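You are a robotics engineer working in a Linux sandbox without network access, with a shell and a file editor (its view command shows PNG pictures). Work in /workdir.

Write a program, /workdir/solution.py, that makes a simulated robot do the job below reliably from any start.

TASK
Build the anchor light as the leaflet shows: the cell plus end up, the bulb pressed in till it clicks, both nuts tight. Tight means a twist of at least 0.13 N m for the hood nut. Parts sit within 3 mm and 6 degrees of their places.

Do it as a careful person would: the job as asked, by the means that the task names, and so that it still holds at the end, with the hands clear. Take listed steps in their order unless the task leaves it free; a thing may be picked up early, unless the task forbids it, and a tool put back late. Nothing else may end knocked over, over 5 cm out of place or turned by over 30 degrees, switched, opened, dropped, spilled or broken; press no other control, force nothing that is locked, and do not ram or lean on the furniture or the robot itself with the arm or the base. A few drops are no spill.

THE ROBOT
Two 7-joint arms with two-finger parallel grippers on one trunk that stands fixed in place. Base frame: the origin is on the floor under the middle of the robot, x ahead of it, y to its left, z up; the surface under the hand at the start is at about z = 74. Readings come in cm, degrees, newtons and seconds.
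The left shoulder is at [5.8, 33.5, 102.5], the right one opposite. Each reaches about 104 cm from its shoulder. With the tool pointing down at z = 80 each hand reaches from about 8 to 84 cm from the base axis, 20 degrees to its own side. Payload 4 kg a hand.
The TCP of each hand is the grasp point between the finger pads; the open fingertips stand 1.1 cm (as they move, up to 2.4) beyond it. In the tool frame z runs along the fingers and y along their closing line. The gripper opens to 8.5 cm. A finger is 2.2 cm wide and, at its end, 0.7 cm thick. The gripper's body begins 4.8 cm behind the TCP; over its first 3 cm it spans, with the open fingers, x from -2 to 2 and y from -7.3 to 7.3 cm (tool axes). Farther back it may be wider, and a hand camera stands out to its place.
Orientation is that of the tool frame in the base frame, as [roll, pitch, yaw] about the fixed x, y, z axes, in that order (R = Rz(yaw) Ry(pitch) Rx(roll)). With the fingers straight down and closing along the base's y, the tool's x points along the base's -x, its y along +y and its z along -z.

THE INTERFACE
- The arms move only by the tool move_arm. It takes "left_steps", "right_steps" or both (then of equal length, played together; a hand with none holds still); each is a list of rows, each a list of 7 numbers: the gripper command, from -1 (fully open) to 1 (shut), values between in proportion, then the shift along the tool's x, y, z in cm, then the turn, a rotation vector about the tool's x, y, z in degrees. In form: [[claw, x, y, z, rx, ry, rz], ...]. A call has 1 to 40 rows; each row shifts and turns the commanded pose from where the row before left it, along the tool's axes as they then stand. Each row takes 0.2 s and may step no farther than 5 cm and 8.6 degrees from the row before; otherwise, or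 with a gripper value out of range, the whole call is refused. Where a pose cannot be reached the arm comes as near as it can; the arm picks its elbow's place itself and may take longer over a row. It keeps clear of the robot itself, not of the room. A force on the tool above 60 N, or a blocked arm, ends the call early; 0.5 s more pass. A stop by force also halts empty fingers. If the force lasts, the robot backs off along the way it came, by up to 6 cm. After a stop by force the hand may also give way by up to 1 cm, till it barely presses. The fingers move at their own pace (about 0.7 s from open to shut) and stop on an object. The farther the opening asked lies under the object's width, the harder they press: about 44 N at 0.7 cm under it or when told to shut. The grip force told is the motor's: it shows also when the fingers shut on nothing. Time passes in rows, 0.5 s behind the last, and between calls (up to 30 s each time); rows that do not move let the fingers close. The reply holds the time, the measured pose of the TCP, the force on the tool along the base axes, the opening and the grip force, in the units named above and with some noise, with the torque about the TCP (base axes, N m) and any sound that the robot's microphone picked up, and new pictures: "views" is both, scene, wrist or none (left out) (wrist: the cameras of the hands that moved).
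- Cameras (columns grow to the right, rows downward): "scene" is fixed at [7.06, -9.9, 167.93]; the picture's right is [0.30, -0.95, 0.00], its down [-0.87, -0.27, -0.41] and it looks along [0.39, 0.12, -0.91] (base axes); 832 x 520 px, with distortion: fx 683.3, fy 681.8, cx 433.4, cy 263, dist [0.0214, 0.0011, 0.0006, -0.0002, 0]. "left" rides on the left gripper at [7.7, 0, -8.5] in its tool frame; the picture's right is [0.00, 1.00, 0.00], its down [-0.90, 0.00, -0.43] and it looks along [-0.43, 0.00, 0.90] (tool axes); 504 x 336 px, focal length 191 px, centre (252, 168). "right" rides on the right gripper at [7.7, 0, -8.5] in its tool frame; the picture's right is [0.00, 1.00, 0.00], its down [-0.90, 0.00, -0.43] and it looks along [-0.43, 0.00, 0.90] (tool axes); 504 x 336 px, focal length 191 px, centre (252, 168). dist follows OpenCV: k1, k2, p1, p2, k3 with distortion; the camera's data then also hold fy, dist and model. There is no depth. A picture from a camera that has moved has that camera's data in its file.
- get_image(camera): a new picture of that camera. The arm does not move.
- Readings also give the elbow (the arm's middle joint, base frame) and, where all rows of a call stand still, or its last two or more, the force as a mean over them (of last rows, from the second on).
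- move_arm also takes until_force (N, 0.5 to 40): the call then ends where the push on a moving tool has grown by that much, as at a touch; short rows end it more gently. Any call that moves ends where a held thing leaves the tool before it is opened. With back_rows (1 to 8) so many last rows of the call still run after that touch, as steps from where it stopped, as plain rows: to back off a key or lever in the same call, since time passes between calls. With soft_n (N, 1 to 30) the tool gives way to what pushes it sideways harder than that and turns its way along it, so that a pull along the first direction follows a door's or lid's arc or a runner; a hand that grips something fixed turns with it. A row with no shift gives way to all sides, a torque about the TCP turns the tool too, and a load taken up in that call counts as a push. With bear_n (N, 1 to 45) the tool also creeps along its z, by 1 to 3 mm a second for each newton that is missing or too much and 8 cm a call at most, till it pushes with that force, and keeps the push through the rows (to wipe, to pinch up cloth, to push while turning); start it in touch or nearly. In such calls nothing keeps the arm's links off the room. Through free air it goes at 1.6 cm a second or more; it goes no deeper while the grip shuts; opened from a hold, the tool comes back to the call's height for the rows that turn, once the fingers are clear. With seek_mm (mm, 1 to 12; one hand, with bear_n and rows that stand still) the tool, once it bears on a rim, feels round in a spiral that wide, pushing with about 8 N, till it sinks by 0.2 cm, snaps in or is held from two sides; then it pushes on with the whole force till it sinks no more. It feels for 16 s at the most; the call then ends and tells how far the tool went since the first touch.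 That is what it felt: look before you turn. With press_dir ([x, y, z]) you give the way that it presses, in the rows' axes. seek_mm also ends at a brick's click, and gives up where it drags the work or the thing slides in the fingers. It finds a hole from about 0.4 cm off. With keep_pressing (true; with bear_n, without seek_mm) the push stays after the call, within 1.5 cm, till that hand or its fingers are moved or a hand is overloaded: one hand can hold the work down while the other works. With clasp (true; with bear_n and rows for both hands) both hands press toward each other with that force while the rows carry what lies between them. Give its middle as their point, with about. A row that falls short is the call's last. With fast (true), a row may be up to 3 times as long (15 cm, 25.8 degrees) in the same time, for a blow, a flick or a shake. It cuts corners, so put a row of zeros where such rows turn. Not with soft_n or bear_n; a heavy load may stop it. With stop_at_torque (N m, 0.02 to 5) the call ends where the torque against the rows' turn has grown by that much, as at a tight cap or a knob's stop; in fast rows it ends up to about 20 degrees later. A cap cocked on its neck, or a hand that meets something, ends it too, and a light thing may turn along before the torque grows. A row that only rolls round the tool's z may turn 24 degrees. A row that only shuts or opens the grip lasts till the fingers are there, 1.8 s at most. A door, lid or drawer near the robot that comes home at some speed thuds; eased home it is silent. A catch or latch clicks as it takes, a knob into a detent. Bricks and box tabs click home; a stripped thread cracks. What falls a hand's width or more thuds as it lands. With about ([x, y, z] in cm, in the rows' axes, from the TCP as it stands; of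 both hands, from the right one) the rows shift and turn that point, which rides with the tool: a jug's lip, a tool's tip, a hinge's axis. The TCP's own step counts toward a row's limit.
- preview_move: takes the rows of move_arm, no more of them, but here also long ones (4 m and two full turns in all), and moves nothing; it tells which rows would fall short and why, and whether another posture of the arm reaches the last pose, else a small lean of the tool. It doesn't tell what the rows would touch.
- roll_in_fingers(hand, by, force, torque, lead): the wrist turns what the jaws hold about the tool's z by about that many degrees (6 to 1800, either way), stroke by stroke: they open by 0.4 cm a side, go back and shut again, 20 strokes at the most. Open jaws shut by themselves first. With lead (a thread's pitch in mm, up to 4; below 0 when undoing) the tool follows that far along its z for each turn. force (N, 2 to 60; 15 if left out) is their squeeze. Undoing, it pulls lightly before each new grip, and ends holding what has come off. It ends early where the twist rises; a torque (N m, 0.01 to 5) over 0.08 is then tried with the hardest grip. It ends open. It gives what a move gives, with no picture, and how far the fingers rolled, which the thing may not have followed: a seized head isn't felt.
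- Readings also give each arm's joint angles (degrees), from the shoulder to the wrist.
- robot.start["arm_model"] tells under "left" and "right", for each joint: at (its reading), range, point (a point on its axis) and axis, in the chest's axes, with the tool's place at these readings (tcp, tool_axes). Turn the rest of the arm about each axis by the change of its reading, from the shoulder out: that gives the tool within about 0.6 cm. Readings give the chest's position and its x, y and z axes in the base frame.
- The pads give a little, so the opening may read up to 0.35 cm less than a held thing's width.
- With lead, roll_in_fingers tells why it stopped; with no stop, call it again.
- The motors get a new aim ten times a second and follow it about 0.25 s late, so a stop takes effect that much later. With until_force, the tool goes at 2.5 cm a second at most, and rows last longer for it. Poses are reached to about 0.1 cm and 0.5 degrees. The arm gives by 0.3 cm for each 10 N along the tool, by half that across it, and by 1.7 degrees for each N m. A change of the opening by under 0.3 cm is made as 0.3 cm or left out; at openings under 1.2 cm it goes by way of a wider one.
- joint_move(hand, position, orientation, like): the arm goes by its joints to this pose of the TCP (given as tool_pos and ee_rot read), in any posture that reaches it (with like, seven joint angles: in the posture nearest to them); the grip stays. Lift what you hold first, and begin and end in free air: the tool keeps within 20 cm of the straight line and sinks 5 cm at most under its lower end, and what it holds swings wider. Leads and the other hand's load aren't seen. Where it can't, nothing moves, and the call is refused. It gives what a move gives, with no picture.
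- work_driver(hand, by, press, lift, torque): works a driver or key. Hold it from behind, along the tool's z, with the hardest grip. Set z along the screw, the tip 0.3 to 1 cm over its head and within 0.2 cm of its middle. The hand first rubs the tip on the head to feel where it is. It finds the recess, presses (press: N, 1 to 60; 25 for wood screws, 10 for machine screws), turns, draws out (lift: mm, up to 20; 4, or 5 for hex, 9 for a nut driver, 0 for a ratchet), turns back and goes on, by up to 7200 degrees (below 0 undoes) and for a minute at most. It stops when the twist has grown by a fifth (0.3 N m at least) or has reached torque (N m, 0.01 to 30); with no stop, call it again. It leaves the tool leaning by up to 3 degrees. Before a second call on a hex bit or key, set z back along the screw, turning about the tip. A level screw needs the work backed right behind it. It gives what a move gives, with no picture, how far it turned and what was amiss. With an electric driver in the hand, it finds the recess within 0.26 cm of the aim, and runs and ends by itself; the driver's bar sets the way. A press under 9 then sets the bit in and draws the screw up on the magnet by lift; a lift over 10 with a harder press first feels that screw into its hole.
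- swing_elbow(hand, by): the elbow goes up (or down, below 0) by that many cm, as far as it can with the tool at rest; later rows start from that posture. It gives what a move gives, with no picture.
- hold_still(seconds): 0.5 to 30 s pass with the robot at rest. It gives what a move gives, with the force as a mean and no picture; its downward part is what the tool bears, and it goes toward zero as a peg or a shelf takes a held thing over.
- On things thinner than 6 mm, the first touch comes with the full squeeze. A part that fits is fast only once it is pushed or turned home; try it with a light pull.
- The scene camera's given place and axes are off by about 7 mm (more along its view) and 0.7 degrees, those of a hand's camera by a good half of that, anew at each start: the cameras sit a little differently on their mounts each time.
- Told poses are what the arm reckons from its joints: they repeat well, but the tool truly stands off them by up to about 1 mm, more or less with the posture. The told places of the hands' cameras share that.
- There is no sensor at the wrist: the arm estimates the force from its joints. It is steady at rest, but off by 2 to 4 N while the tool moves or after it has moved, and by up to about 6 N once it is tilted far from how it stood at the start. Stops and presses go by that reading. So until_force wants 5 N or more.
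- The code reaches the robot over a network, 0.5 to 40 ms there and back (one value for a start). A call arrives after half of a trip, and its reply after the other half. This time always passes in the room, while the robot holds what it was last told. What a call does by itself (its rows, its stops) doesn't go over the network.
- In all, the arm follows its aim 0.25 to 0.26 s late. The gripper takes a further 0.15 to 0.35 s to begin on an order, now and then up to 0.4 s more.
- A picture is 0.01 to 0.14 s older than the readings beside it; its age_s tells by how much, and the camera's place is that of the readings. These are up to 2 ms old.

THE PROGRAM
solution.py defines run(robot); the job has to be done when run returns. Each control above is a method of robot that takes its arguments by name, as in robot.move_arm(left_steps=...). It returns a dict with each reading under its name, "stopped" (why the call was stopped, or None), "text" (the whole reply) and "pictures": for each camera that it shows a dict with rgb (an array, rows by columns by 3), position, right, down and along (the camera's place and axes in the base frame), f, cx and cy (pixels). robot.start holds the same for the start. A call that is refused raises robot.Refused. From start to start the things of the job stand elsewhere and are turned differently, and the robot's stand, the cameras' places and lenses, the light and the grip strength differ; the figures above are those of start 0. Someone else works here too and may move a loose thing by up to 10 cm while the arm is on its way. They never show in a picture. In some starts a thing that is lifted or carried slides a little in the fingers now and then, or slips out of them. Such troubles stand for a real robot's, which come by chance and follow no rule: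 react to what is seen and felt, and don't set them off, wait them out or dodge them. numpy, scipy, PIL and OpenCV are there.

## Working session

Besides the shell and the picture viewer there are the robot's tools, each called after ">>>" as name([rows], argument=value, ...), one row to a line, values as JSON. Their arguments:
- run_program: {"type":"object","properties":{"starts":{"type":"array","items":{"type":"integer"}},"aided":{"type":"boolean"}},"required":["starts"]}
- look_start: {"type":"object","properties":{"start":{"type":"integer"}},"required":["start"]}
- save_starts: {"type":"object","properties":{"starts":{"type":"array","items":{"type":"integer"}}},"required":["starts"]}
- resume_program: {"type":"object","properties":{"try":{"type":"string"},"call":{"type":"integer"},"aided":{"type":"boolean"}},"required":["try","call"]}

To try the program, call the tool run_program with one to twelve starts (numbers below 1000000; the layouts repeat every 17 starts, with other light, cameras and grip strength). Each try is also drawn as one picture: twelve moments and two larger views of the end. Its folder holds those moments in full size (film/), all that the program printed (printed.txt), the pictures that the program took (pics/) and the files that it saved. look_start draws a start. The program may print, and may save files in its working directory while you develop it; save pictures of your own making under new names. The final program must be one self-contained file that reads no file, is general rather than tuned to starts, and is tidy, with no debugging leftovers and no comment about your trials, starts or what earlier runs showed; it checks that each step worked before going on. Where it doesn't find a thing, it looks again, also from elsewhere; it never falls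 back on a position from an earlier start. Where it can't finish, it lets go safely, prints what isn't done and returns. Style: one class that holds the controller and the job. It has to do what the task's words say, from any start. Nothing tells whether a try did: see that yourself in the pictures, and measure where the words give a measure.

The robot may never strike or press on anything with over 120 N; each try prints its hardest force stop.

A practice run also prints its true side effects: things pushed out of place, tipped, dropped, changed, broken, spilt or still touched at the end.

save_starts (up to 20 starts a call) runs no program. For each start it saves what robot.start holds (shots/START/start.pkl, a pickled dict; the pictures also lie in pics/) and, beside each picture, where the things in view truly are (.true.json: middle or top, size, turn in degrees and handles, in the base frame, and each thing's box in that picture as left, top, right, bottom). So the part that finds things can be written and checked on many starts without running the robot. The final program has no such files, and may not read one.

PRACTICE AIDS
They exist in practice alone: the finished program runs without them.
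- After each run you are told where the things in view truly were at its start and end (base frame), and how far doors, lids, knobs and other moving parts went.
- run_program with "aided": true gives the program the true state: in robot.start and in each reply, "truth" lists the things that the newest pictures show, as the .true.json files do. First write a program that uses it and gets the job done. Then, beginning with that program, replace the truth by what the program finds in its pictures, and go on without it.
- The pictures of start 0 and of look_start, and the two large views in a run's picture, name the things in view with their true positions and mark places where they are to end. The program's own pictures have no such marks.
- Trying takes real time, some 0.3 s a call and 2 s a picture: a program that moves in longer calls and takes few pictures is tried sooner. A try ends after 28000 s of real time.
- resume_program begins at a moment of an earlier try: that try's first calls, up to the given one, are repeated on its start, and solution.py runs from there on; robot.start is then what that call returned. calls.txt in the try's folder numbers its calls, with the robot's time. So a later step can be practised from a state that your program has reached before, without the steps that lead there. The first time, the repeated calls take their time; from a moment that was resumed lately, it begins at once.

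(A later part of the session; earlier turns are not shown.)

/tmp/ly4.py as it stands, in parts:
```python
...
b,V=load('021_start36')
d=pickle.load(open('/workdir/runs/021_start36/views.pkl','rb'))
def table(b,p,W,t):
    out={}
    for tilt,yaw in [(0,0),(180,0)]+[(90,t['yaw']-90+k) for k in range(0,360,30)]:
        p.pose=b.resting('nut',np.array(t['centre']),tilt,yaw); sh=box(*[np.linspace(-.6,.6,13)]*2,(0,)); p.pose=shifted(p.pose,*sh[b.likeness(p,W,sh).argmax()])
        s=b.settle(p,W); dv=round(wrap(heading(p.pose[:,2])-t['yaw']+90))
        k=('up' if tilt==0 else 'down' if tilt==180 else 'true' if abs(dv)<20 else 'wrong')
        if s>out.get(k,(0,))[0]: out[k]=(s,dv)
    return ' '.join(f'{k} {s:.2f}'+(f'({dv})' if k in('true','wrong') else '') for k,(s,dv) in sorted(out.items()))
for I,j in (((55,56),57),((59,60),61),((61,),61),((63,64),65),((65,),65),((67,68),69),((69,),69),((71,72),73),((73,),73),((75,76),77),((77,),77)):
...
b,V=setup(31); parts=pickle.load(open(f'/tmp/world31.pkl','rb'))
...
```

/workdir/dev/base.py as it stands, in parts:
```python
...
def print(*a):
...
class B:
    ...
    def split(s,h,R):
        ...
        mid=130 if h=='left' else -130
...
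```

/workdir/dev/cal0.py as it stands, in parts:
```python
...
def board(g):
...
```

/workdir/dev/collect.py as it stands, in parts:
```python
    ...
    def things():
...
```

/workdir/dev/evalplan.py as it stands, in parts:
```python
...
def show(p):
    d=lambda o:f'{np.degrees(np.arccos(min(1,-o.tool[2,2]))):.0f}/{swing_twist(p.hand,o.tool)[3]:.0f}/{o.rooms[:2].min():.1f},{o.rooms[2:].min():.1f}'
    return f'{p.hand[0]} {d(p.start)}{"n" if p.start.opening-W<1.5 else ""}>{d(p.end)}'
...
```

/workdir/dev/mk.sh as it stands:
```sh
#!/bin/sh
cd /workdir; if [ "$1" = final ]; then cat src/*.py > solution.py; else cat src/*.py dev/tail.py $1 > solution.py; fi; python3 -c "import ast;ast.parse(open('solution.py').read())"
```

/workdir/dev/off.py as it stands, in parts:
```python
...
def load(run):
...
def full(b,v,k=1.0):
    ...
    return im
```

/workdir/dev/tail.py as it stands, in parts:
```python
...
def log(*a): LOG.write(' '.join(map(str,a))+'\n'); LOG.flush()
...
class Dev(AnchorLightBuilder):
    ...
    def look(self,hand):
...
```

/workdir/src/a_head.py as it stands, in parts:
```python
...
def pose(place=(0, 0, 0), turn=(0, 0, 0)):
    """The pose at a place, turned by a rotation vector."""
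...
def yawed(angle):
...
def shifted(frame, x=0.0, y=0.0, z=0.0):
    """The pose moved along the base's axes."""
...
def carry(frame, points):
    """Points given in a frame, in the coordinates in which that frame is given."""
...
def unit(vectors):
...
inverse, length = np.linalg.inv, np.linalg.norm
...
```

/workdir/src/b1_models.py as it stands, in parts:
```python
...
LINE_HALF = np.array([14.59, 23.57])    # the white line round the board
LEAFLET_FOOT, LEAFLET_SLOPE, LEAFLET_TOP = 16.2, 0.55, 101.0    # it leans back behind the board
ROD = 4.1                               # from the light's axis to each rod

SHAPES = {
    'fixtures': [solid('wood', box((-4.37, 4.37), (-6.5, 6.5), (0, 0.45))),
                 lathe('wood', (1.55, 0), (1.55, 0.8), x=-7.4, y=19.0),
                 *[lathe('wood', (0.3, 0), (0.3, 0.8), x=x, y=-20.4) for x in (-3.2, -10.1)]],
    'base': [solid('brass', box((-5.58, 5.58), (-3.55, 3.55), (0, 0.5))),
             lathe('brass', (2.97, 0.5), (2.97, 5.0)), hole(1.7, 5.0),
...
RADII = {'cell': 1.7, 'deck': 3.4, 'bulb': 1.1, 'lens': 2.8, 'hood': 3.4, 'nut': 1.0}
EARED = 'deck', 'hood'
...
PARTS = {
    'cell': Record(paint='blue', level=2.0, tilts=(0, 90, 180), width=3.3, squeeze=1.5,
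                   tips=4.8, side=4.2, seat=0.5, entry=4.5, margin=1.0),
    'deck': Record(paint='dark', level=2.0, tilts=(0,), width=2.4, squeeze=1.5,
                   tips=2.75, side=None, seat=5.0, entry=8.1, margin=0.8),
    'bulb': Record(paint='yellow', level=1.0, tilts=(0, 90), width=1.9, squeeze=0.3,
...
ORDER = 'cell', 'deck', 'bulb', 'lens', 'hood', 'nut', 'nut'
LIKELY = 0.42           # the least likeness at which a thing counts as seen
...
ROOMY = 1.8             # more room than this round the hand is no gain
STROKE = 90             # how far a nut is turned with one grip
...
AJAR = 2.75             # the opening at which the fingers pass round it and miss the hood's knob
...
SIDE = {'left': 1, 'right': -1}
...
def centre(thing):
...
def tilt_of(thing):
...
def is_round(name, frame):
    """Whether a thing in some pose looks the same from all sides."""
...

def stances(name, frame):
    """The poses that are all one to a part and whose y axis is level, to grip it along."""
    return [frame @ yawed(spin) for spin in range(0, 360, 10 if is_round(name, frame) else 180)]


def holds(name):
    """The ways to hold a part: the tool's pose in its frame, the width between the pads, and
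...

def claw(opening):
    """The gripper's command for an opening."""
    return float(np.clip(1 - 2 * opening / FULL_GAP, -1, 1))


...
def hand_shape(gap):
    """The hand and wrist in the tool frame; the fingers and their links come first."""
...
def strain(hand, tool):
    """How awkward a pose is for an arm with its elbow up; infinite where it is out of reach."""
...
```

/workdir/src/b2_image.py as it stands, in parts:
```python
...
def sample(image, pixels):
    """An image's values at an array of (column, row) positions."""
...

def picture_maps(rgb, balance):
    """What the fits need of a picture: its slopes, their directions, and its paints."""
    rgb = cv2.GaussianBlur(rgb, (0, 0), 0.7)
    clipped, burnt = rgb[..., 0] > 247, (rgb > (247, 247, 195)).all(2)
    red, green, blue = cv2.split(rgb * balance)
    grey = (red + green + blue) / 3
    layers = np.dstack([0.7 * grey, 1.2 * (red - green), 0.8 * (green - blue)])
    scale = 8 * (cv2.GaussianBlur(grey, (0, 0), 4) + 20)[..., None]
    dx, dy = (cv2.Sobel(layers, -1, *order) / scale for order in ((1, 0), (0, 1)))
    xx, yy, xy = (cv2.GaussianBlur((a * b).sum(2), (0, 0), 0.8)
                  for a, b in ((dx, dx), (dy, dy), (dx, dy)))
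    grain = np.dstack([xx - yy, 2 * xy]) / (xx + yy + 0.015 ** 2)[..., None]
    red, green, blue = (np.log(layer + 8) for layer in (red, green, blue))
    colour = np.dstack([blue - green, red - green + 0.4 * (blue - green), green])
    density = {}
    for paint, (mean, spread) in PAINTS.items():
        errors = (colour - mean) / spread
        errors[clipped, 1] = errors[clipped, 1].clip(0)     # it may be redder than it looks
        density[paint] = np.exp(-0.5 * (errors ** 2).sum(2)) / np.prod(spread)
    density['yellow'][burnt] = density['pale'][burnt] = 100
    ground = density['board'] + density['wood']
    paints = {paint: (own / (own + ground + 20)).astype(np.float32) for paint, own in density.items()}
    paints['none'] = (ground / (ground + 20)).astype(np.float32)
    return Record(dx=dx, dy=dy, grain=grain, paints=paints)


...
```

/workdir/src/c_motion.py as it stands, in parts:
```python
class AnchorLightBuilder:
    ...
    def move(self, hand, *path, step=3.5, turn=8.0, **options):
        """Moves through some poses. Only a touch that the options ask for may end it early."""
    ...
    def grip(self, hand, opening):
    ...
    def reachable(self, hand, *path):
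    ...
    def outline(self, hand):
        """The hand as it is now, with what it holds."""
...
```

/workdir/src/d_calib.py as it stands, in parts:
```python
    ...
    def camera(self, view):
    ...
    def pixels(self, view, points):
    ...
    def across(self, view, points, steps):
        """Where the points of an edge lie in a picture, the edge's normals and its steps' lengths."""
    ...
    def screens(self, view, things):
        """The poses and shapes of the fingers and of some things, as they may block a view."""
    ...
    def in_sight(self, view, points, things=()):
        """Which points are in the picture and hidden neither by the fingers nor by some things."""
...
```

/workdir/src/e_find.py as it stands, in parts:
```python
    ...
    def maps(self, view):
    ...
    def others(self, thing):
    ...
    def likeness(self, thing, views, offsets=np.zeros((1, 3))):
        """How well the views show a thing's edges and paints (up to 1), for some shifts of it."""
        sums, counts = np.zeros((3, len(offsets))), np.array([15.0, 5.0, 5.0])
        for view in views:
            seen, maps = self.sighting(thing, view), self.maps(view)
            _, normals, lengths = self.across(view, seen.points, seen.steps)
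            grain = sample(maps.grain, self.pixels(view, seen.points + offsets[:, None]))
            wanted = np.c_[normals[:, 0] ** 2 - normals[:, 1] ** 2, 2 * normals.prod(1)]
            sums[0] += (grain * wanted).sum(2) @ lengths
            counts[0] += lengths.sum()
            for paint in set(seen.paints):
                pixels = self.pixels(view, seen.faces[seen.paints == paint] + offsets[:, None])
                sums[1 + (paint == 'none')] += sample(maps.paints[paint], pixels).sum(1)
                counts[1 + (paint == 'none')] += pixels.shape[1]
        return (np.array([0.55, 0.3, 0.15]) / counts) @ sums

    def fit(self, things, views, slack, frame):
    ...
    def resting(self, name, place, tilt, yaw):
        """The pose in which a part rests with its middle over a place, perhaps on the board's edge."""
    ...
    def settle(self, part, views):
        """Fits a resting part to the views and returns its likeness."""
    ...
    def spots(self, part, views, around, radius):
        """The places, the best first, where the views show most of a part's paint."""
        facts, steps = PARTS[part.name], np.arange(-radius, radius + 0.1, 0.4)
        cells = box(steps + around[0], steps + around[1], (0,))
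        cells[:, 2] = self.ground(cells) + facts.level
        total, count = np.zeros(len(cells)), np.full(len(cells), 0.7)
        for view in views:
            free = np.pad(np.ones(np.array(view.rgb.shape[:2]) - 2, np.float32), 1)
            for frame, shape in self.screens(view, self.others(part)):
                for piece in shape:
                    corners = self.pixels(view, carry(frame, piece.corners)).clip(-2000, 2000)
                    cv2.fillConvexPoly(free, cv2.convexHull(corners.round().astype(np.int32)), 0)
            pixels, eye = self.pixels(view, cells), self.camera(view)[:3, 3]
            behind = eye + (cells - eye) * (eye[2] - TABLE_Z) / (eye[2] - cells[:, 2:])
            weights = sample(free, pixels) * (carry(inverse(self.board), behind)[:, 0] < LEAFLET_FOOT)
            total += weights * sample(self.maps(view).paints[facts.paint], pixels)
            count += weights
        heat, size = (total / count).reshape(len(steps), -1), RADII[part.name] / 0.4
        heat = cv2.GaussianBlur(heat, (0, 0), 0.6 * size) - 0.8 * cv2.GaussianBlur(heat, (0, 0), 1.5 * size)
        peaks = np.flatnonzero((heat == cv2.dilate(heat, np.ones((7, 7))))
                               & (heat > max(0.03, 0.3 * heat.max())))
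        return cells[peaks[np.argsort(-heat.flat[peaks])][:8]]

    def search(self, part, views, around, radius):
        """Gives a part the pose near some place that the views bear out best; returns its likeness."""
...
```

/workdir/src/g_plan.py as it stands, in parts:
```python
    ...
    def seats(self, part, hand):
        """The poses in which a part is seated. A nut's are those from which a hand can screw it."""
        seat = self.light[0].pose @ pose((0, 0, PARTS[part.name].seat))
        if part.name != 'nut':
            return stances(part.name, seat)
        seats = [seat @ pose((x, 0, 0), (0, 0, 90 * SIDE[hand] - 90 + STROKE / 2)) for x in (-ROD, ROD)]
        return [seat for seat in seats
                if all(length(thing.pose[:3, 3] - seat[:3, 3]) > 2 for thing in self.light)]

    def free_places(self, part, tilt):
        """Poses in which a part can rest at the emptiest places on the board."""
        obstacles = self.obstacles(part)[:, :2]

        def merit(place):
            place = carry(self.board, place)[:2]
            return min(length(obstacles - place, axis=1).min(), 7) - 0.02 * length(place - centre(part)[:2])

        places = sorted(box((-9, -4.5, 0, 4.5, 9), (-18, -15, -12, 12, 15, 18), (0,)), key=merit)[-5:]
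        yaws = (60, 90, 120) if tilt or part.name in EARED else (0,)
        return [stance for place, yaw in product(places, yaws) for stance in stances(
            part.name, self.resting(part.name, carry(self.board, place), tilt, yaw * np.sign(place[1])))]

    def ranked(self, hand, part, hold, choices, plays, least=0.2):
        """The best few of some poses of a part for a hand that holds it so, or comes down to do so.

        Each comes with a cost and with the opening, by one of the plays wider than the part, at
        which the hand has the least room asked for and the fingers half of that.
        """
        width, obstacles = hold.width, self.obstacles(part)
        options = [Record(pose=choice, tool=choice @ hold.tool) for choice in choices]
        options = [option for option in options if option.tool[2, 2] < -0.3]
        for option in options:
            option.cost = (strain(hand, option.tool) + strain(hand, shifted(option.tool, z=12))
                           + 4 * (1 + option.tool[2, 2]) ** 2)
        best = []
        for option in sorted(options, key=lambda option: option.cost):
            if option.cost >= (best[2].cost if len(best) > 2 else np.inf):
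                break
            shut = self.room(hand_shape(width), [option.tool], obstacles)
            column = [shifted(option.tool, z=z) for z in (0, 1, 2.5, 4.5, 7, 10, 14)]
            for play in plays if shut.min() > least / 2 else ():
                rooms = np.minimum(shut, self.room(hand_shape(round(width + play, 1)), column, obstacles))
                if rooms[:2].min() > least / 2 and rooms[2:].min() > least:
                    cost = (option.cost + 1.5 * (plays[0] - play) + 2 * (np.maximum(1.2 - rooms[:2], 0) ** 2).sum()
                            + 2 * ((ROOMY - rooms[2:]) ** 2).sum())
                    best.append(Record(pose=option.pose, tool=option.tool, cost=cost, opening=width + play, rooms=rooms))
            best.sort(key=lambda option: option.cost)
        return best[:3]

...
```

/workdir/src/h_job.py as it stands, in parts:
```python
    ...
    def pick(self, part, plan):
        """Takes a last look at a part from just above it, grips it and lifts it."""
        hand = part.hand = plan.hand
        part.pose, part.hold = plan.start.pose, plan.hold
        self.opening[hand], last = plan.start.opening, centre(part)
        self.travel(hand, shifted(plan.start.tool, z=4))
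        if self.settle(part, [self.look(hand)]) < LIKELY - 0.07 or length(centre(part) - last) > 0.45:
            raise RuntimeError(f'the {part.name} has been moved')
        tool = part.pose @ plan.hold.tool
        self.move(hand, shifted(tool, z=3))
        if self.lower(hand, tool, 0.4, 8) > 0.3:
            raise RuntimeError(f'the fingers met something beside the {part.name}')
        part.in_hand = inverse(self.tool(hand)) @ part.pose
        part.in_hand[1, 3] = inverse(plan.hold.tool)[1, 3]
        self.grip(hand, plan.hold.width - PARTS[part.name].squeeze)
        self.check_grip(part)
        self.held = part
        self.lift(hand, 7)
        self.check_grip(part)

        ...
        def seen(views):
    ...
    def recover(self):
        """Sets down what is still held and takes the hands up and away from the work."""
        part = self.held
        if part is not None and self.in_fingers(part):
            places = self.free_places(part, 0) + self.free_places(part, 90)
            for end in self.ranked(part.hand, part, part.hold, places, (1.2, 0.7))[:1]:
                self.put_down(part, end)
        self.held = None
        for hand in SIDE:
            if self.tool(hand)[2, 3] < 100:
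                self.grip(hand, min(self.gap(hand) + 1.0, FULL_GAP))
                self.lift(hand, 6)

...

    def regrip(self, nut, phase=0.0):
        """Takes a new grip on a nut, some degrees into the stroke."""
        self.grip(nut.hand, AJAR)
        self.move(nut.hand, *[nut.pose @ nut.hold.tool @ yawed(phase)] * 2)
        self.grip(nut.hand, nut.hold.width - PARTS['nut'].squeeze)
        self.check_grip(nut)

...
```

```bash
cd /workdir; python3 - <<'E'
s=open('/tmp/ly4.py').read()
s=s.replace("def table(b,p,W,t):",'''def iou(b,p,W,grow=float(sys.argv[1])):
    a=u=0
    for v in W:
        mask=np.zeros(v.rgb.shape[:2],np.uint8); free=np.ones_like(mask)
        for piece in SHAPES[p.name]:
            cv2.fillConvexPoly(mask,cv2.convexHull((b.pixels(v,carry(p.pose,piece.corners))*16).round().astype(np.int32)),255,cv2.LINE_AA if grow else cv2.LINE_8,4)
        for frame,shape in b.screens(v,b.others(p)):
            for piece in shape:
                cv2.fillConvexPoly(free,cv2.convexHull(b.pixels(v,carry(frame,piece.corners)).clip(-2000,2000).round().astype(np.int32)),0)
        win=cv2.dilate(mask,np.ones((11,11),np.uint8))>0; win&=free>0
        m=mask[win]/255; o=1-b.maps(v).paints['none'][win]
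        a+=np.minimum(m,o).sum(); u+=np.maximum(m,o).sum()
    return a/u
def table(b,p,W,t):''')
s=s.replace("s=b.settle(p,W); dv","l=b.settle(p,W); s=iou(b,p,W); dv").replace("out[k]=(s,dv)","out[k]=(s,dv,l)").replace("f'{k} {s:.2f}'+","f'{k} {s:.2f}/{l:.2f}'+").replace("(s,dv) in sorted","(s,dv,l) in sorted")
open('/tmp/ly5.py','w').write(s)
E
python3 /tmp/ly5.py 1; echo; python3 /tmp/ly5.py 0
```

```text
(55, 56) 94 down 0.77/0.46 true 0.76/0.46(-15) up 0.78/0.46 wrong 0.76/0.43(94)
(59, 60) 94 down 0.75/0.42 true 0.75/0.52(-7) up 0.75/0.41 wrong 0.76/0.48(-23)
(61,) 94 down 0.54/0.38 true 0.66/0.41(-13) up 0.63/0.32 wrong 0.66/0.46(98)
(63, 64) 90 down 0.81/0.49 true 0.87/0.51(-11) up 0.80/0.54 wrong 0.82/0.47(-125)
(65,) 90 down 0.85/0.47 true 0.84/0.48(-1) up 0.76/0.49 wrong 0.80/0.53(94)
(67, 68) 90 down 0.80/0.45 true 0.87/0.56(-1) up 0.80/0.51 wrong 0.80/0.46(141)
(69,) 90 down 0.80/0.48 true 0.80/0.52(-1) up 0.77/0.50 wrong 0.81/0.45(-21)
(71, 72) 90 down 0.75/0.45 true 0.87/0.60(-1) up 0.76/0.51 wrong 0.78/0.44(139)
(73,) 90 down 0.41/0.33 true 0.44/0.52(-2) up 0.44/0.42 wrong 0.45/0.27(-93)
(75, 76) 0 down 0.78/0.71 true 0.78/0.50(-2) up 0.85/0.81 wrong 0.80/0.54(-87)
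(77,) 0 down 0.74/0.52 true 0.80/0.45(17) up 0.74/0.70 wrong 0.81/0.45(-151)
31 [np.float64(87.0)] 90 down 0.68/0.48 true 0.59/0.49(-2) up 0.61/0.50 wrong 0.66/0.42(83)
31 [np.float64(81.0)] 90 down 0.67/0.46 true 0.62/0.48(0) up 0.63/0.46 wrong 0.66/0.43(82)
31 [np.float64(87.0), np.float64(81.0)] 90 down 0.68/0.49 true 0.61/0.51(-1) up 0.62/0.52 wrong 0.66/0.46(-112)

(55, 56) 94 down 0.77/0.46 true 0.76/0.46(-15) up 0.76/0.46 wrong 0.76/0.43(94)
(59, 60) 94 down 0.74/0.42 true 0.75/0.52(-7) up 0.73/0.41 wrong 0.75/0.48(-23)
(61,) 94 down 0.56/0.38 true 0.67/0.41(-13) up 0.64/0.32 wrong 0.67/0.46(98)
(63, 64) 90 down 0.80/0.49 true 0.87/0.51(-11) up 0.79/0.54 wrong 0.80/0.47(-125)
(65,) 90 down 0.85/0.47 true 0.84/0.48(-1) up 0.76/0.49 wrong 0.79/0.53(94)
(67, 68) 90 down 0.79/0.45 true 0.85/0.56(-1) up 0.79/0.51 wrong 0.79/0.46(141)
(69,) 90 down 0.79/0.48 true 0.79/0.52(-1) up 0.76/0.50 wrong 0.80/0.45(-21)
(71, 72) 90 down 0.74/0.45 true 0.85/0.60(-1) up 0.75/0.51 wrong 0.77/0.44(139)
(73,) 90 down 0.40/0.33 true 0.41/0.52(-2) up 0.44/0.42 wrong 0.45/0.27(-93)
(75, 76) 0 down 0.77/0.71 true 0.78/0.50(-2) up 0.85/0.81 wrong 0.80/0.54(-87)
(77,) 0 down 0.74/0.52 true 0.81/0.45(17) up 0.74/0.70 wrong 0.80/0.45(-151)
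31 [np.float64(87.0)] 90 down 0.69/0.48 true 0.62/0.49(-2) up 0.64/0.50 wrong 0.67/0.42(-109)
31 [np.float64(81.0)] 90 down 0.68/0.46 true 0.64/0.48(0) up 0.64/0.46 wrong 0.66/0.43(82)
31 [np.float64(87.0), np.float64(81.0)] 90 down 0.68/0.49 true 0.63/0.51(-1) up 0.64/0.52 wrong 0.66/0.48(-147)
```

```bash
cd /workdir; python3 - <<'E'
s=open('/tmp/ly4.py').read()
s=s.replace("def table(b,p,W,t):",'''def fine(v):
    g=np.log(v.rgb.mean(2)+20)
    k=np.array([[-1,1],[-1,1]],np.float32)/2
    if sys.argv[1]=='1': g=g-cv2.GaussianBlur(g,(0,0),1.0)
    dx,dy=cv2.filter2D(g,-1,k),cv2.filter2D(g,-1,k.T)
    xx,yy,xy=(cv2.GaussianBlur(a*c,(0,0),1.2) for a,c in((dx,dx),(dy,dy),(dx,dy)))
    return np.dstack([xx-yy,2*xy])/(xx+yy+float(sys.argv[2])**2)[...,None]
def iou(b,p,W):
    a=0;n=3
    for v in W:
        piece=SHAPES['nut'][1]; eye=carry(inverse(p.pose),b.camera(v)[:3,3]); left=((eye-piece.points)*piece.left).sum(1)
        m=(abs(piece.steps[:,2])>.3)&(left>.7*length(eye))
        if not m.any(): continue
        px,normals,_=b.across(v,carry(p.pose,piece.points[m]),np.tile(p.pose[:3,2],(m.sum(),1)))
        wanted = np.c_[normals[:, 0] ** 2 - normals[:, 1] ** 2, 2 * normals.prod(1)]
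        a+=(sample(fine(v),px+.5)*wanted).sum(); n+=m.sum()
    return a/n
def table(b,p,W,t):''')
s=s.replace("s=b.settle(p,W); dv","l=b.settle(p,W); s=l+.25*iou(b,p,W); dv").replace("out[k]=(s,dv)","out[k]=(s,dv,l)").replace("f'{k} {s:.2f}'+","f'{k} {s:.2f}/{l:.2f}'+").replace("(s,dv) in sorted","(s,dv,l) in sorted")
open('/tmp/ly6.py','w').write(s)
E
python3 /tmp/ly6.py 0 .02; echo; python3 /tmp/ly6.py 1 .015
```

```text
(55, 56) 94 down 0.46/0.46 true 0.50/0.48(-8) up 0.46/0.46 wrong 0.43/0.43(142)
(59, 60) 94 down 0.42/0.42 true 0.57/0.52(-7) up 0.41/0.41 wrong 0.53/0.48(-23)
(61,) 94 down 0.38/0.38 true 0.59/0.46(-8) up 0.32/0.32 wrong 0.37/0.49(-112)
(63, 64) 90 down 0.49/0.49 true 0.61/0.54(-4) up 0.54/0.54 wrong 0.52/0.44(175)
(65,) 90 down 0.47/0.47 true 0.65/0.48(-1) up 0.49/0.49 wrong 0.56/0.40(179)
(67, 68) 90 down 0.45/0.45 true 0.67/0.56(-1) up 0.51/0.51 wrong 0.52/0.40(179)
(69,) 90 down 0.48/0.48 true 0.62/0.52(-1) up 0.50/0.50 wrong 0.51/0.45(-21)
(71, 72) 90 down 0.45/0.45 true 0.68/0.60(-1) up 0.51/0.51 wrong 0.55/0.45(-174)
(73,) 90 down 0.21/0.33 true 0.52/0.52(4) up 0.40/0.42 wrong 0.42/0.42(-179)
(75, 76) 0 down 0.71/0.71 true 0.49/0.50(-2) up 0.81/0.81 wrong 0.57/0.57(147)
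(77,) 0 down 0.52/0.52 true 0.46/0.45(17) up 0.70/0.70 wrong 0.57/0.53(-166)
31 [np.float64(87.0)] 90 down 0.48/0.48 true 0.59/0.49(-2) up 0.50/0.50 wrong 0.48/0.43(142)
31 [np.float64(81.0)] 90 down 0.46/0.46 true 0.64/0.48(0) up 0.46/0.46 wrong 0.53/0.37(176)
31 [np.float64(87.0), np.float64(81.0)] 90 down 0.49/0.49 true 0.65/0.51(-1) up 0.52/0.52 wrong 0.52/0.39(176)

(55, 56) 94 down 0.46/0.46 true 0.55/0.48(-8) up 0.46/0.46 wrong 0.44/0.43(142)
(59, 60) 94 down 0.42/0.42 true 0.62/0.52(-7) up 0.41/0.41 wrong 0.55/0.48(-23)
(61,) 94 down 0.38/0.38 true 0.61/0.46(-8) up 0.32/0.32 wrong 0.37/0.49(-112)
(63, 64) 90 down 0.49/0.49 true 0.67/0.54(-4) up 0.54/0.54 wrong 0.53/0.44(175)
(65,) 90 down 0.47/0.47 true 0.68/0.48(-1) up 0.49/0.49 wrong 0.59/0.40(179)
(67, 68) 90 down 0.45/0.45 true 0.75/0.56(-1) up 0.51/0.51 wrong 0.60/0.40(179)
(69,) 90 down 0.48/0.48 true 0.69/0.52(-1) up 0.50/0.50 wrong 0.59/0.45(-21)
(71, 72) 90 down 0.45/0.45 true 0.73/0.60(-1) up 0.51/0.51 wrong 0.55/0.41(-175)
(73,) 90 down 0.23/0.33 true 0.52/0.52(4) up 0.41/0.42 wrong 0.42/0.42(-179)
(75, 76) 0 down 0.71/0.71 true 0.49/0.50(-2) up 0.81/0.81 wrong 0.57/0.55(-119)
(77,) 0 down 0.52/0.52 true 0.46/0.45(17) up 0.70/0.70 wrong 0.57/0.53(-166)
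31 [np.float64(87.0)] 90 down 0.48/0.48 true 0.65/0.49(-2) up 0.50/0.50 wrong 0.50/0.43(142)
31 [np.float64(81.0)] 90 down 0.46/0.46 true 0.66/0.48(0) up 0.46/0.46 wrong 0.55/0.37(176)
31 [np.float64(87.0), np.float64(81.0)] 90 down 0.49/0.49 true 0.68/0.51(-1) up 0.52/0.52 wrong 0.56/0.39(176)
```

```bash
cd /workdir; python3 - <<'E'
def sub(f,a,b):
    s=open(f).read(); assert s.count(a)==1,(f,a,s.count(a)); open(f,'w').write(s.replace(a,b))
sub('src/b2_image.py','''def picture_maps(rgb, balance):
    """What the fits need of a picture: its slopes, their directions, and its paints."""
    rgb = cv2.GaussianBlur(rgb, (0, 0), 0.7)
''','''def grain_of(dx, dy, blur):
    """The direction of a picture's slopes at each pixel, as a vector at twice their angle."""
    xx, yy, xy = (cv2.GaussianBlur(np.atleast_3d(a * b).sum(2), (0, 0), blur)
                  for a, b in ((dx, dx), (dy, dy), (dx, dy)))
    return np.dstack([xx - yy, 2 * xy]) / (xx + yy + 0.015 ** 2)[..., None]


def agreement(grain, pixels, normals):
    """How well the grain at some pixels agrees with lines that have these normals (-1 to 1)."""
    doubled = np.c_[normals[:, 0] ** 2 - normals[:, 1] ** 2, 2 * normals.prod(1)]
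    return (sample(grain, pixels) * doubled).sum(-1)


def picture_maps(rgb, balance):
    """What the fits need of a picture: its slopes, its coarse and fine grain, and its paints."""
    detail, kernel = np.log(rgb.mean(2) + 20), np.float32([[-0.5, 0.5], [-0.5, 0.5]])
    detail -= cv2.GaussianBlur(detail, (0, 0), 1.0)
    fine = grain_of(cv2.filter2D(detail, -1, kernel), cv2.filter2D(detail, -1, kernel.T), 1.2)
    rgb = cv2.GaussianBlur(rgb, (0, 0), 0.7)
''')
sub('src/b2_image.py','''    xx, yy, xy = (cv2.GaussianBlur((a * b).sum(2), (0, 0), 0.8)
                  for a, b in ((dx, dx), (dy, dy), (dx, dy)))
    grain = np.dstack([xx - yy, 2 * xy]) / (xx + yy + 0.015 ** 2)[..., None]
''','')
sub('src/b2_image.py','return Record(dx=dx, dy=dy, grain=grain, paints=paints)','return Record(dx=dx, dy=dy, grain=grain_of(dx, dy, 0.8), fine=fine, paints=paints)')
sub('src/e_find.py','''            grain = sample(maps.grain, self.pixels(view, seen.points + offsets[:, None]))
            wanted = np.c_[normals[:, 0] ** 2 - normals[:, 1] ** 2, 2 * normals.prod(1)]
            sums[0] += (grain * wanted).sum(2) @ lengths
''','''            pixels = self.pixels(view, seen.points + offsets[:, None])
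            sums[0] += agreement(maps.grain, pixels, normals) @ lengths
''')
sub('src/e_find.py','''        return (np.array([0.55, 0.3, 0.15]) / counts) @ sums
''','''        result = (np.array([0.55, 0.3, 0.15]) / counts) @ sums
        if thing.name == 'nut' and not is_round('nut', thing.pose):
            result += 0.25 * self.knurl(thing, views, offsets)
        return result

    def knurl(self, nut, views, offsets):
        """How well the fine lines on a lying nut run along its axis, for some shifts of it."""
        head, total, count = SHAPES['nut'][1], np.zeros(len(offsets)), 3
        for view in views:
            eye = carry(inverse(nut.pose), self.camera(view)[:3, 3])
            facing = (abs(head.steps[:, 2]) > 0.3) & (head.left @ unit(eye) > 0.7)
            points = carry(nut.pose, head.points[facing])
            points = points[self.in_sight(view, points, self.others(nut))]
            _, normals, _ = self.across(view, points, nut.pose[:3, 2])
            pixels = self.pixels(view, points + offsets[:, None]) + 0.5
            total += agreement(self.maps(view).fine, pixels, normals).sum(1)
            count += len(points)
        return total / count
''')
sub('src/e_find.py','''        total, count = np.zeros(len(cells)), np.full(len(cells), 0.7)
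''','''        total, count = np.zeros(len(cells)), np.full(len(cells), 0.7)
        on_table = carry(inverse(self.board), cells)[:, 0] > TABLE_FRONT
''')
sub('src/e_find.py','''            weights = sample(free, pixels) * (carry(inverse(self.board), behind)[:, 0] < LEAFLET_FOOT)
''','''            off_leaflet = carry(inverse(self.board), behind)[:, 0] < LEAFLET_FOOT
            weights = sample(free, pixels) * on_table * off_leaflet
''')
sub('src/b1_models.py','''ROD = 4.1 ''','''TABLE_FRONT = -31.0                     # nothing lies farther than this in front of its middle
ROD = 4.1 ''')
E
python3 /tmp/ly2.py; OMP_NUM_THREADS=1 timeout 500 python3 /tmp/fp.py | cut -d'|' -f2 | head -17
```

```text
55 0.56 [ 0.2  -0.19  0.02] 90 94 -9
57 0.60 [ 0.12 -0.17  0.03] 90 94 -5
59 0.62 [ 0.09 -0.12  0.03] 90 94 -8
63 0.66 [0.07 0.   0.03] 90 90 -3
67 0.75 [ 0.15 -0.17  0.03] 90 90 -2
71 0.72 [0.07 0.07 0.03] 90 90 -1
75 0.81 [ 0.12 -0.1   0.01] 0 0 161
31 10 0.48 [ 0.05 -0.16  0.02] 90 90 -96
31 2 0.69 [-0.03 -0.    0.01] 90 90 -2
 false 0.42 [0.31 0.49 0.69] t90 at [-13.86  19.03]
 false 0.40 [0.26 0.38 0.69] t90 at [-13.67  15.69]
 false 0.43 [0.31 0.37 0.68] t90 at [-13.82  13.43]
 false 0.47 [0.2  0.39 0.3 ] t90 at [-13.27  14.19]
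 false 0.36 [0.3  0.26 0.79] t90 at [-13.72  16.13]
 false 0.40 [0.28 0.38 0.61] t90 at [-13.91  13.49]
 false 0.45 [0.32 0.5  0.69] t90 at [-13.84  15.41]
 false 0.41 [0.26 0.41 0.68] t90 at [-13.36  15.62]
 false 0.40 [0.3  0.34 0.65] t90 at [-13.68  15.54]
 false 0.46 [0.25 0.34 0.44] t90 at [-13.93  13.77]
 false 0.37 [0.18 0.4  0.76] t90 at [-13.78  21.28]
 false 0.42 [0.31 0.38 0.7 ] t90 at [-13.63  15.57]
 false 0.00 [0. 0. 0.] t0 at [0. 0.]
 false 0.40 [0.24 0.43 0.79] t90 at [-13.85  21.36]
 false 0.44 [0.3  0.46 0.68] t90 at [-13.8   19.16]
 false 0.45 [0.32 0.47 0.72] t90 at [-13.48  22.73]
 false 0.38 [0.27 0.37 0.77] t90 at [-13.81  16.24]
```

```bash
cd /workdir; python3 - <<'E'
def sub(f,a,b):
    s=open(f).read(); assert s.count(a)==1,(f,a,s.count(a)); open(f,'w').write(s.replace(a,b))
sub('src/e_find.py','''        if thing.name == 'nut' and not is_round('nut', thing.pose):
            result += 0.25 * self.knurl(thing, views, offsets)
''','''        if thing.name == 'nut':
            if not is_round('nut', thing.pose):
                result += 0.25 * self.knurl(thing, views, offsets)
            if (abs(carry(inverse(self.board), centre(thing))[:2] - LETTERS) < LETTERS_HALF).all():
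                result -= 0.1       # the white letters look somewhat like a nut
''')
sub('src/b1_models.py','''LEAFLET_FOOT, ''','''LETTERS, LETTERS_HALF = (-13.7, 18.0), (1.2, 6.0)       # the print inside that line
LEAFLET_FOOT, ''')
s=open('src/g_plan.py').read()
i=s.index("    def ranked(")
s=s[:i]+'''    def ranked(self, hand, part, hold, choices, plays=(1.2, 0.7), least=(0.1, 0.5)):
        """The best few of some poses of a part for a hand that holds it so, or comes down to do so.

        Each comes with a cost and with the opening, by one of the plays wider than the part, at
        which the fingers and the rest of the hand have the least room that is asked for.
        """
        width, obstacles, best = hold.width, self.obstacles(part), []
        options = [Record(pose=choice, tool=choice @ hold.tool) for choice in choices]
        options = [option for option in options if option.tool[2, 2] < -0.3]
        for option in options:
            option.cost = (strain(hand, option.tool) + strain(hand, shifted(option.tool, z=12))
                           + 4 * (1 + option.tool[2, 2]) ** 2)
        for option in sorted(options, key=lambda option: option.cost):
            if option.cost >= (best[2].cost if len(best) > 2 else np.inf):
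                break
            shut = self.room(hand_shape(width), [option.tool], obstacles)
            column = [shifted(option.tool, z=z) for z in (0, 1, 2.5, 4.5, 7, 10, 14)]
            for play in plays if shut.min() > least[0] else ():
                opened = self.room(hand_shape(round(width + play, 1)), column, obstacles)
                fingers, body = np.split(np.minimum(shut, opened), [2])
                if fingers.min() > least[0] and body.min() > least[1]:
                    squeeze = np.r_[np.maximum(1.2 - fingers, 0), ROOMY - body]
                    cost = option.cost + 1.5 * (plays[0] - play) + 2 * squeeze @ squeeze
                    best.append(Record(pose=option.pose, tool=option.tool, cost=cost,
                                       opening=width + play))
            best.sort(key=lambda option: option.cost)
        return best[:3]

    def plans(self, part, least):
        """Yields ways to pick a part up, with some least room, and where to take it; the best first.

        That is its seat, if one hold will do for both. Otherwise it is first stood up at a free
        place or, failing that, laid down there so that it can be stood up next.
        """
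        poses = stances(part.name, part.pose)
        picks = [(hand, hold, self.ranked(hand, part, hold, poses, (2.2, 1.1, 0.5), least))
                 for hand, hold in product(SIDE, holds(part.name))]
        for tilt in (None, 0, 90):
            seats, plans = tilt is None, []
            places = [] if seats else self.free_places(part, tilt)
            for hand, hold, starts in picks:
                if starts and (hold.seats or not seats):
                    ends = self.ranked(hand, part, hold, self.seats(part, hand) if seats else places)
                    plans += [Record(hand=hand, hold=hold, start=start, end=end, seats=seats)
                              for start, end in product(starts, ends)]
            yield from sorted(plans, key=lambda plan: plan.start.cost + plan.end.cost)[:15]

    def plan(self, part):
        """The best plan for a part that the arm can follow; a narrow one only if there is no other."""
        for least in ((0.45, 0.9), (0.2, 0.5)):
            for plan in self.plans(part, least):
                path = [shifted(stop.tool, z=z) for stop in (plan.start, plan.end) for z in (14, 0, 14)]
                if self.reachable(plan.hand, *path):
                    return plan
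        raise RuntimeError(f'no hand can get at the {part.name}')
'''
open('src/g_plan.py','w').write(s)
sub('src/h_job.py',"self.ranked(part.hand, part, part.hold, places, (1.2, 0.7))[:1]","self.ranked(part.hand, part, part.hold, places)[:1]")
sub('src/h_job.py','''        if self.settle(part, [self.look(hand)]) < LIKELY - 0.07 or length(centre(part) - last) > 0.45:
            raise RuntimeError(f'the {part.name} has been moved')
        tool = part.pose @ plan.hold.tool
''','''        likeness = self.settle(part, [self.look(hand)])
        tool = part.pose @ plan.hold.tool
        room = self.room(self.outline(hand), [tool], self.obstacles(part)).min()
        if likeness < LIKELY - 0.07 or length(centre(part) - last) > 0.45 or room < 0.05:
            raise RuntimeError(f'the {part.name} has been moved')
''')
sub('src/h_job.py','''    def regrip(self, nut, phase=0.0):
        """Takes a new grip on a nut, some degrees into the stroke."""
        self.grip(nut.hand, AJAR)
        self.move(nut.hand, *[nut.pose @ nut.hold.tool @ yawed(phase)] * 2)
        self.grip(nut.hand, nut.hold.width - PARTS['nut'].squeeze)
''','''    def regrip(self, nut, phase=0.0):
        """Takes a new grip on a nut, with full force and some degrees into the stroke."""
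        self.grip(nut.hand, AJAR)
        self.move(nut.hand, *[nut.pose @ nut.hold.tool @ yawed(phase)] * 2)
        self.grip(nut.hand, 0.0)
''')
sub('dev/evalplan.py',"/{o.rooms[:2].min():.1f},{o.rooms[2:].min():.1f}'","/c{o.cost:.0f}'")
E
cat > /tmp/l37.py <<'E'
exec(open('/workdir/dev/off.py').read())
b,V=load('021_start37'); S=V[1:11]
b.light=[Record(name='base',pose=b.board@yawed(90))]; b.things=[Record(name='fixtures',pose=b.board),*b.light]; b.settle(b.light[0],S)
for n in sorted(ORDER,key=lambda n:-RADII[n]):
    p=Record(name=n,pose=b.board); s=b.search(p,S,b.board[:2,3],48); b.things.append(p); print(n,round(s,2),centre(p),round(tilt_of(p)))
E
python3 /tmp/l37.py;  OMP_NUM_THREADS=1 timeout 500 python3 dev/evalsurvey.py
```

```text
deck 0.79 [44.12 17.8  76.89] 0
hood 0.66 [30.23  2.21 76.66] 0
lens 0.74 [ 37.68 -19.32  78.01] 0
cell 0.7 [30.96 14.08 77.91] 0
bulb 0.62 [28.03 21.66 75.85] 90
nut 0.62 [ 56.01 -17.59  75.89] 0
nut 0.6 [ 31.4  -30.64  74.99] 0
17 base 0.66 | deck 0.81 | hood 0.68 | lens 0.69 | cell 0.66 | bulb 0.55 | nut 0.77 | nut 0.60 18s
18 base 0.65 | deck 0.85 | hood 0.65 | lens 0.74 | cell 0.70 | bulb 0.58 | nut 0.73 | nut 0.57 19s
19 base 0.64 | deck 0.76 | hood 0.62 | lens 0.71 | cell 0.60 | bulb 0.48 | nut 0.70 | nut 0.69 19s
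20 base 0.63 | deck 0.81 | hood 0.66 | lens 0.70 | cell 0.70 | bulb 0.63 | nut 0.59 | nut 0.56 19s
21 base 0.61 | deck 0.84 | hood 0.71 | lens 0.68 | cell 0.68 | bulb 0.47 | nut 0.78 | nut 0.75 17s
22 base 0.62 | deck 0.66 | hood 0.71 | lens 0.75 | cell 0.66 | bulb 0.45 | nut 0.72 | nut 0.68 18s
23 base 0.64 | deck 0.73 | hood 0.66 | lens 0.75 | cell 0.73 | bulb 0.50 | nut 0.72 | nut 0.68 20s
24 base 0.61 | deck 0.79 | hood 0.71 | lens 0.75 | cell 0.62 | bulb 0.59 | nut 0.78 | nut 0.60 19s
25 base 0.62 | deck 0.83 | hood 0.71 | lens 0.78 | cell 0.67 | bulb 0.58 | nut 0.63 | nut 0.61 20s
26 base 0.63 | deck 0.76 | hood 0.67 | lens 0.73 | cell 0.71 | bulb 0.49 | nut 0.62 | nut 0.60 21s
27 base 0.65 | deck 0.75 | hood 0.64 | lens 0.69 | cell 0.78 | bulb 0.59 | nut 0.56 | nut 0.53 17s
28 base 0.61 | deck 0.82 | hood 0.71 | lens 0.76 | cell 0.57 | bulb 0.63 | nut 0.80 | nut 0.66 17s
29 base 0.62 | deck 0.83 | hood 0.72 | lens 0.70 | cell 0.78 | bulb 0.62 | nut 0.63 | nut 0.63 18s
30 base 0.62 | deck 0.84 | hood 0.72 | lens 0.75 | cell 0.65 | bulb 0.57 | nut 0.56 | nut 0.53 17s
31 base 0.66 | deck 0.81 | hood 0.70 | lens 0.77 | cell 0.78 | bulb 0.57 | nut 0.72 | nut 0.47 **e0.5 t0 y0** 17s
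32 base 0.64 | deck 0.72 | hood 0.68 | lens 0.80 | cell 0.70 | bulb 0.57 | nut 0.79 | nut 0.55 17s
33 base 0.62 | deck 0.81 | hood 0.68 | lens 0.76 | cell 0.67 | bulb 0.59 | nut 0.73 | nut 0.58 17s
```

```bash
cd /workdir; rm /tmp/world31.pkl; OMP_NUM_THREADS=1 timeout 570 python3 dev/evalplan.py | tr '|' '\n' | grep "bulb\|NOPLAN\|nut.*+"
```

```text
 bulb l 35/227/c2>55/190/c9 
 bulb l 0/223/c2>0/150/c0 + l 45/240/c4>45/180/c7 
 bulb l 0/172/c0>0/150/c0 + l 45/240/c4>45/180/c6 
 nut r 20/-238/c2>20/-150/c0 + r 0/-140/c0>0/-45/c3 25s
 bulb r 0/-149/c2>0/-150/c0 + r 35/-60/c3>55/-10/c8 
 bulb l 0/101/c2>0/120/c0 + l 0/120/c0>0/120/c0 + l 0/120/c0>0/120/c0 + l 0/120/c0>0/120/c0 
 bulb l 35/110/c5>55/10/c8 
 nut r 20/-207/c3>20/-30/c1 + r 0/-130/c0>0/-45/c3 17s
 bulb l 45/248/c6n>45/180/c6 
 nut r 20/-212/c2>20/-30/c1 + r 0/-140/c0>0/-45/c4 16s
 bulb l 0/63/c3>0/150/c0 + l 35/60/c4>55/10/c8 
 bulb l 0/234/c1>0/120/c0 + r 20/-60/c3>70/-80/c8 + l 0/140/c0>0/100/c1 
 bulb l 0/205/c1>0/150/c0 + l 45/240/c4>45/180/c7 
 bulb l 45/254/c4>45/180/c7 
 bulb l 0/170/c1>0/30/c2 + l 0/120/c0>0/120/c0 + l 35/120/c5>55/10/c11 
 bulb r 20/-43/c6n>70/-20/c9 
 bulb r 35/-144/c3>55/-10/c8 
 bulb r 0/-37/c3>0/-150/c0 + r 20/-240/c5>70/-20/c9 
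 nut r 20/-120/c4n>20/-160/c0 + l 0/130/c0>0/135/c3 18s
 bulb r 20/-134/c1>70/-20/c10 
 bulb l 0/221/c5n>0/120/c0 + l 35/120/c4>55/10/c8 
```

```bash
cd /workdir; python3 - <<'E'
def sub(f,a,b):
    s=open(f).read(); assert s.count(a)==1,(f,a,s.count(a)); open(f,'w').write(s.replace(a,b))
sub('src/g_plan.py','''        yaws = (60, 90, 120) if tilt or part.name in EARED else (0,)
        return [stance for place, yaw in product(places, yaws) for stance in stances(
            part.name, self.resting(part.name, carry(self.board, place), tilt, yaw * np.sign(place[1])))]
''','''        yaws = range(30, 151, 30) if tilt or part.name in EARED else (0,)
        return [self.resting(part.name, carry(self.board, place), tilt, yaw * np.sign(place[1]))
                for place, yaw in product(places, yaws)]
''')
sub('src/g_plan.py','''        if part.name != 'nut':
            return stances(part.name, seat)
        seats = [seat @ pose((x, 0, 0), (0, 0, 90 * SIDE[hand] - 90 + STROKE / 2)) for x in (-ROD, ROD)]
''','''        if part.name != 'nut':
            return stances(part.name, [seat])
        seats = [seat @ pose((x, 0, 0), (0, 0, 90 * SIDE[hand] - 90 + STROKE / 2)) for x in (-ROD, ROD)]
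''')
sub('src/b1_models.py','''def stances(name, frame):
    """The poses that are all one to a part and whose y axis is level, to grip it along."""
    return [frame @ yawed(spin) for spin in range(0, 360, 10 if is_round(name, frame) else 180)]
''','''def stances(name, frames):
    """The poses of a part that look like some given ones and whose y axis is level, to grip along."""
    return [frame @ yawed(spin) for frame in frames
            for spin in range(0, 360, 10 if is_round(name, frame) else 180)]
''')
s=open('src/g_plan.py').read()
i=s.index("    def plans("); j=s.index("    def plan(")
s=s[:i]+'''    def picks(self, part, frame, ways, least):
        """The plans, the cheapest first, that take a part from a pose by some ways to their ends."""
        poses = stances(part.name, [frame])
        plans = [Record(hand=way.hand, hold=way.hold, seats=way.seats, start=start, end=end)
                 for way in ways if way.ends
                 for start in self.ranked(way.hand, part, way.hold, poses, (2.2, 1.1, 0.5), least)
                 for end in way.ends]
        return sorted(plans, key=cost_of)[:15]

    def plans(self, part, least):
        """Yields plans to pick a part up, with some least room, and to take it on; the best first.

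        It goes to its seat if one hold will do for both. Otherwise it is first stood up at a free
        place or, failing that, laid down there, in a pose from which it gets on well.
        """
        grips = list(product(SIDE, holds(part.name)))
        ways = [Record(hand=hand, hold=hold, seats=True,
                       ends=self.ranked(hand, part, hold, self.seats(part, hand)))
                for hand, hold in grips if hold.seats]
        yield from self.picks(part, part.pose, ways, least)
        for tilt in (0, 90):
            onward = [plan for place in self.free_places(part, tilt)
                      for plan in self.picks(part, place, ways, least)[:1]]
            poses = stances(part.name, [plan.start.pose for plan in sorted(onward, key=cost_of)[:8]])
            relays = [Record(hand=hand, hold=hold, seats=False, ends=self.ranked(hand, part, hold, poses))
                      for hand, hold in grips]
            yield from self.picks(part, part.pose, relays, least)
            ways += relays

'''+s[j:]
open('src/g_plan.py','w').write(s)
sub('src/b1_models.py','''def claw(opening):''','''def cost_of(plan):
    return plan.start.cost + plan.end.cost


def claw(opening):''')
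sub('src/h_job.py',"places = self.free_places(part, 0) + self.free_places(part, 90)","places = stances(part.name, self.free_places(part, 0) + self.free_places(part, 90))")
E
OMP_NUM_THREADS=1 timeout 570 python3 dev/evalplan.py | tr '|' '\n' | grep "bulb\|NOPLAN\|+\|s$"
```

```text
 bulb l 35/227/c2>55/190/c9 
 nut r 0/-93/c3n>0/-45/c3 9s
 bulb l 0/223/c2>0/150/c0 + l 45/240/c4>45/180/c7 
 nut r 0/-90/c5n>0/-45/c4 31s
19 cell r 35/-0/c3>55/-80/c3 + l 0/130/c1>0/100/c10 
 bulb l 0/172/c0>0/150/c0 + l 45/240/c4>45/180/c6 
 nut r 20/-238/c2>20/-150/c0 + r 0/-140/c0>0/-45/c3 41s
 bulb r 0/-149/c2>0/-150/c0 + r 35/-60/c3>55/-10/c8 
 nut r 0/-18/c4>0/-45/c3 29s
 bulb l 0/101/c2>0/90/c0 + l 35/90/c3>55/10/c8 
 nut r 0/-140/c0>0/-45/c4 26s
 bulb l 35/110/c5>55/10/c8 
 nut r 20/-207/c3>20/-30/c1 + r 0/-130/c0>0/-45/c3 16s
 bulb l 45/248/c6n>45/180/c6 
 nut r 20/-212/c2>20/-30/c1 + r 0/-140/c0>0/-45/c4 14s
 bulb l 0/63/c3>0/180/c0 + l 35/90/c3>55/10/c8 
 nut l 0/102/c1>0/135/c2 26s
 bulb l 0/234/c1>0/90/c0 + l 35/90/c3>55/10/c8 
 nut r 0/-141/c1>0/-45/c4 27s
 bulb l 0/205/c1>0/120/c0 + l 35/30/c7>55/10/c8 
 nut l 0/35/c6>0/135/c3 27s
 bulb l 45/254/c4>45/180/c7 
 nut r 0/-143/c1>0/-45/c3 8s
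28 cell r 45/-179/c3>45/-210/c1 + l 0/120/c0>0/100/c9 
 bulb l 0/80/c2>0/210/c1 + l 35/30/c6>55/10/c11 
 nut l 0/120/c1>0/135/c2 30s
 bulb r 20/-43/c6n>70/-20/c9 
 nut l 0/98/c1>0/135/c2 7s
 bulb r 35/-144/c3>55/-10/c8 
 nut l 0/129/c1>0/135/c3 8s
 bulb l 0/53/c2>0/210/c1 + l 35/210/c3>55/190/c9 
 nut r 20/-120/c4n>20/-160/c0 + l 0/130/c0>0/135/c3 34s
 bulb r 20/-134/c1>70/-20/c10 
 nut r 0/-32/c3>0/-45/c3 8s
 bulb l 0/221/c5n>0/90/c0 + l 35/90/c3>55/10/c8 
 nut l 0/129/c2>0/135/c4 26s
```

```bash
cd /workdir; dev/mk.sh
```

```text
(no output)
```

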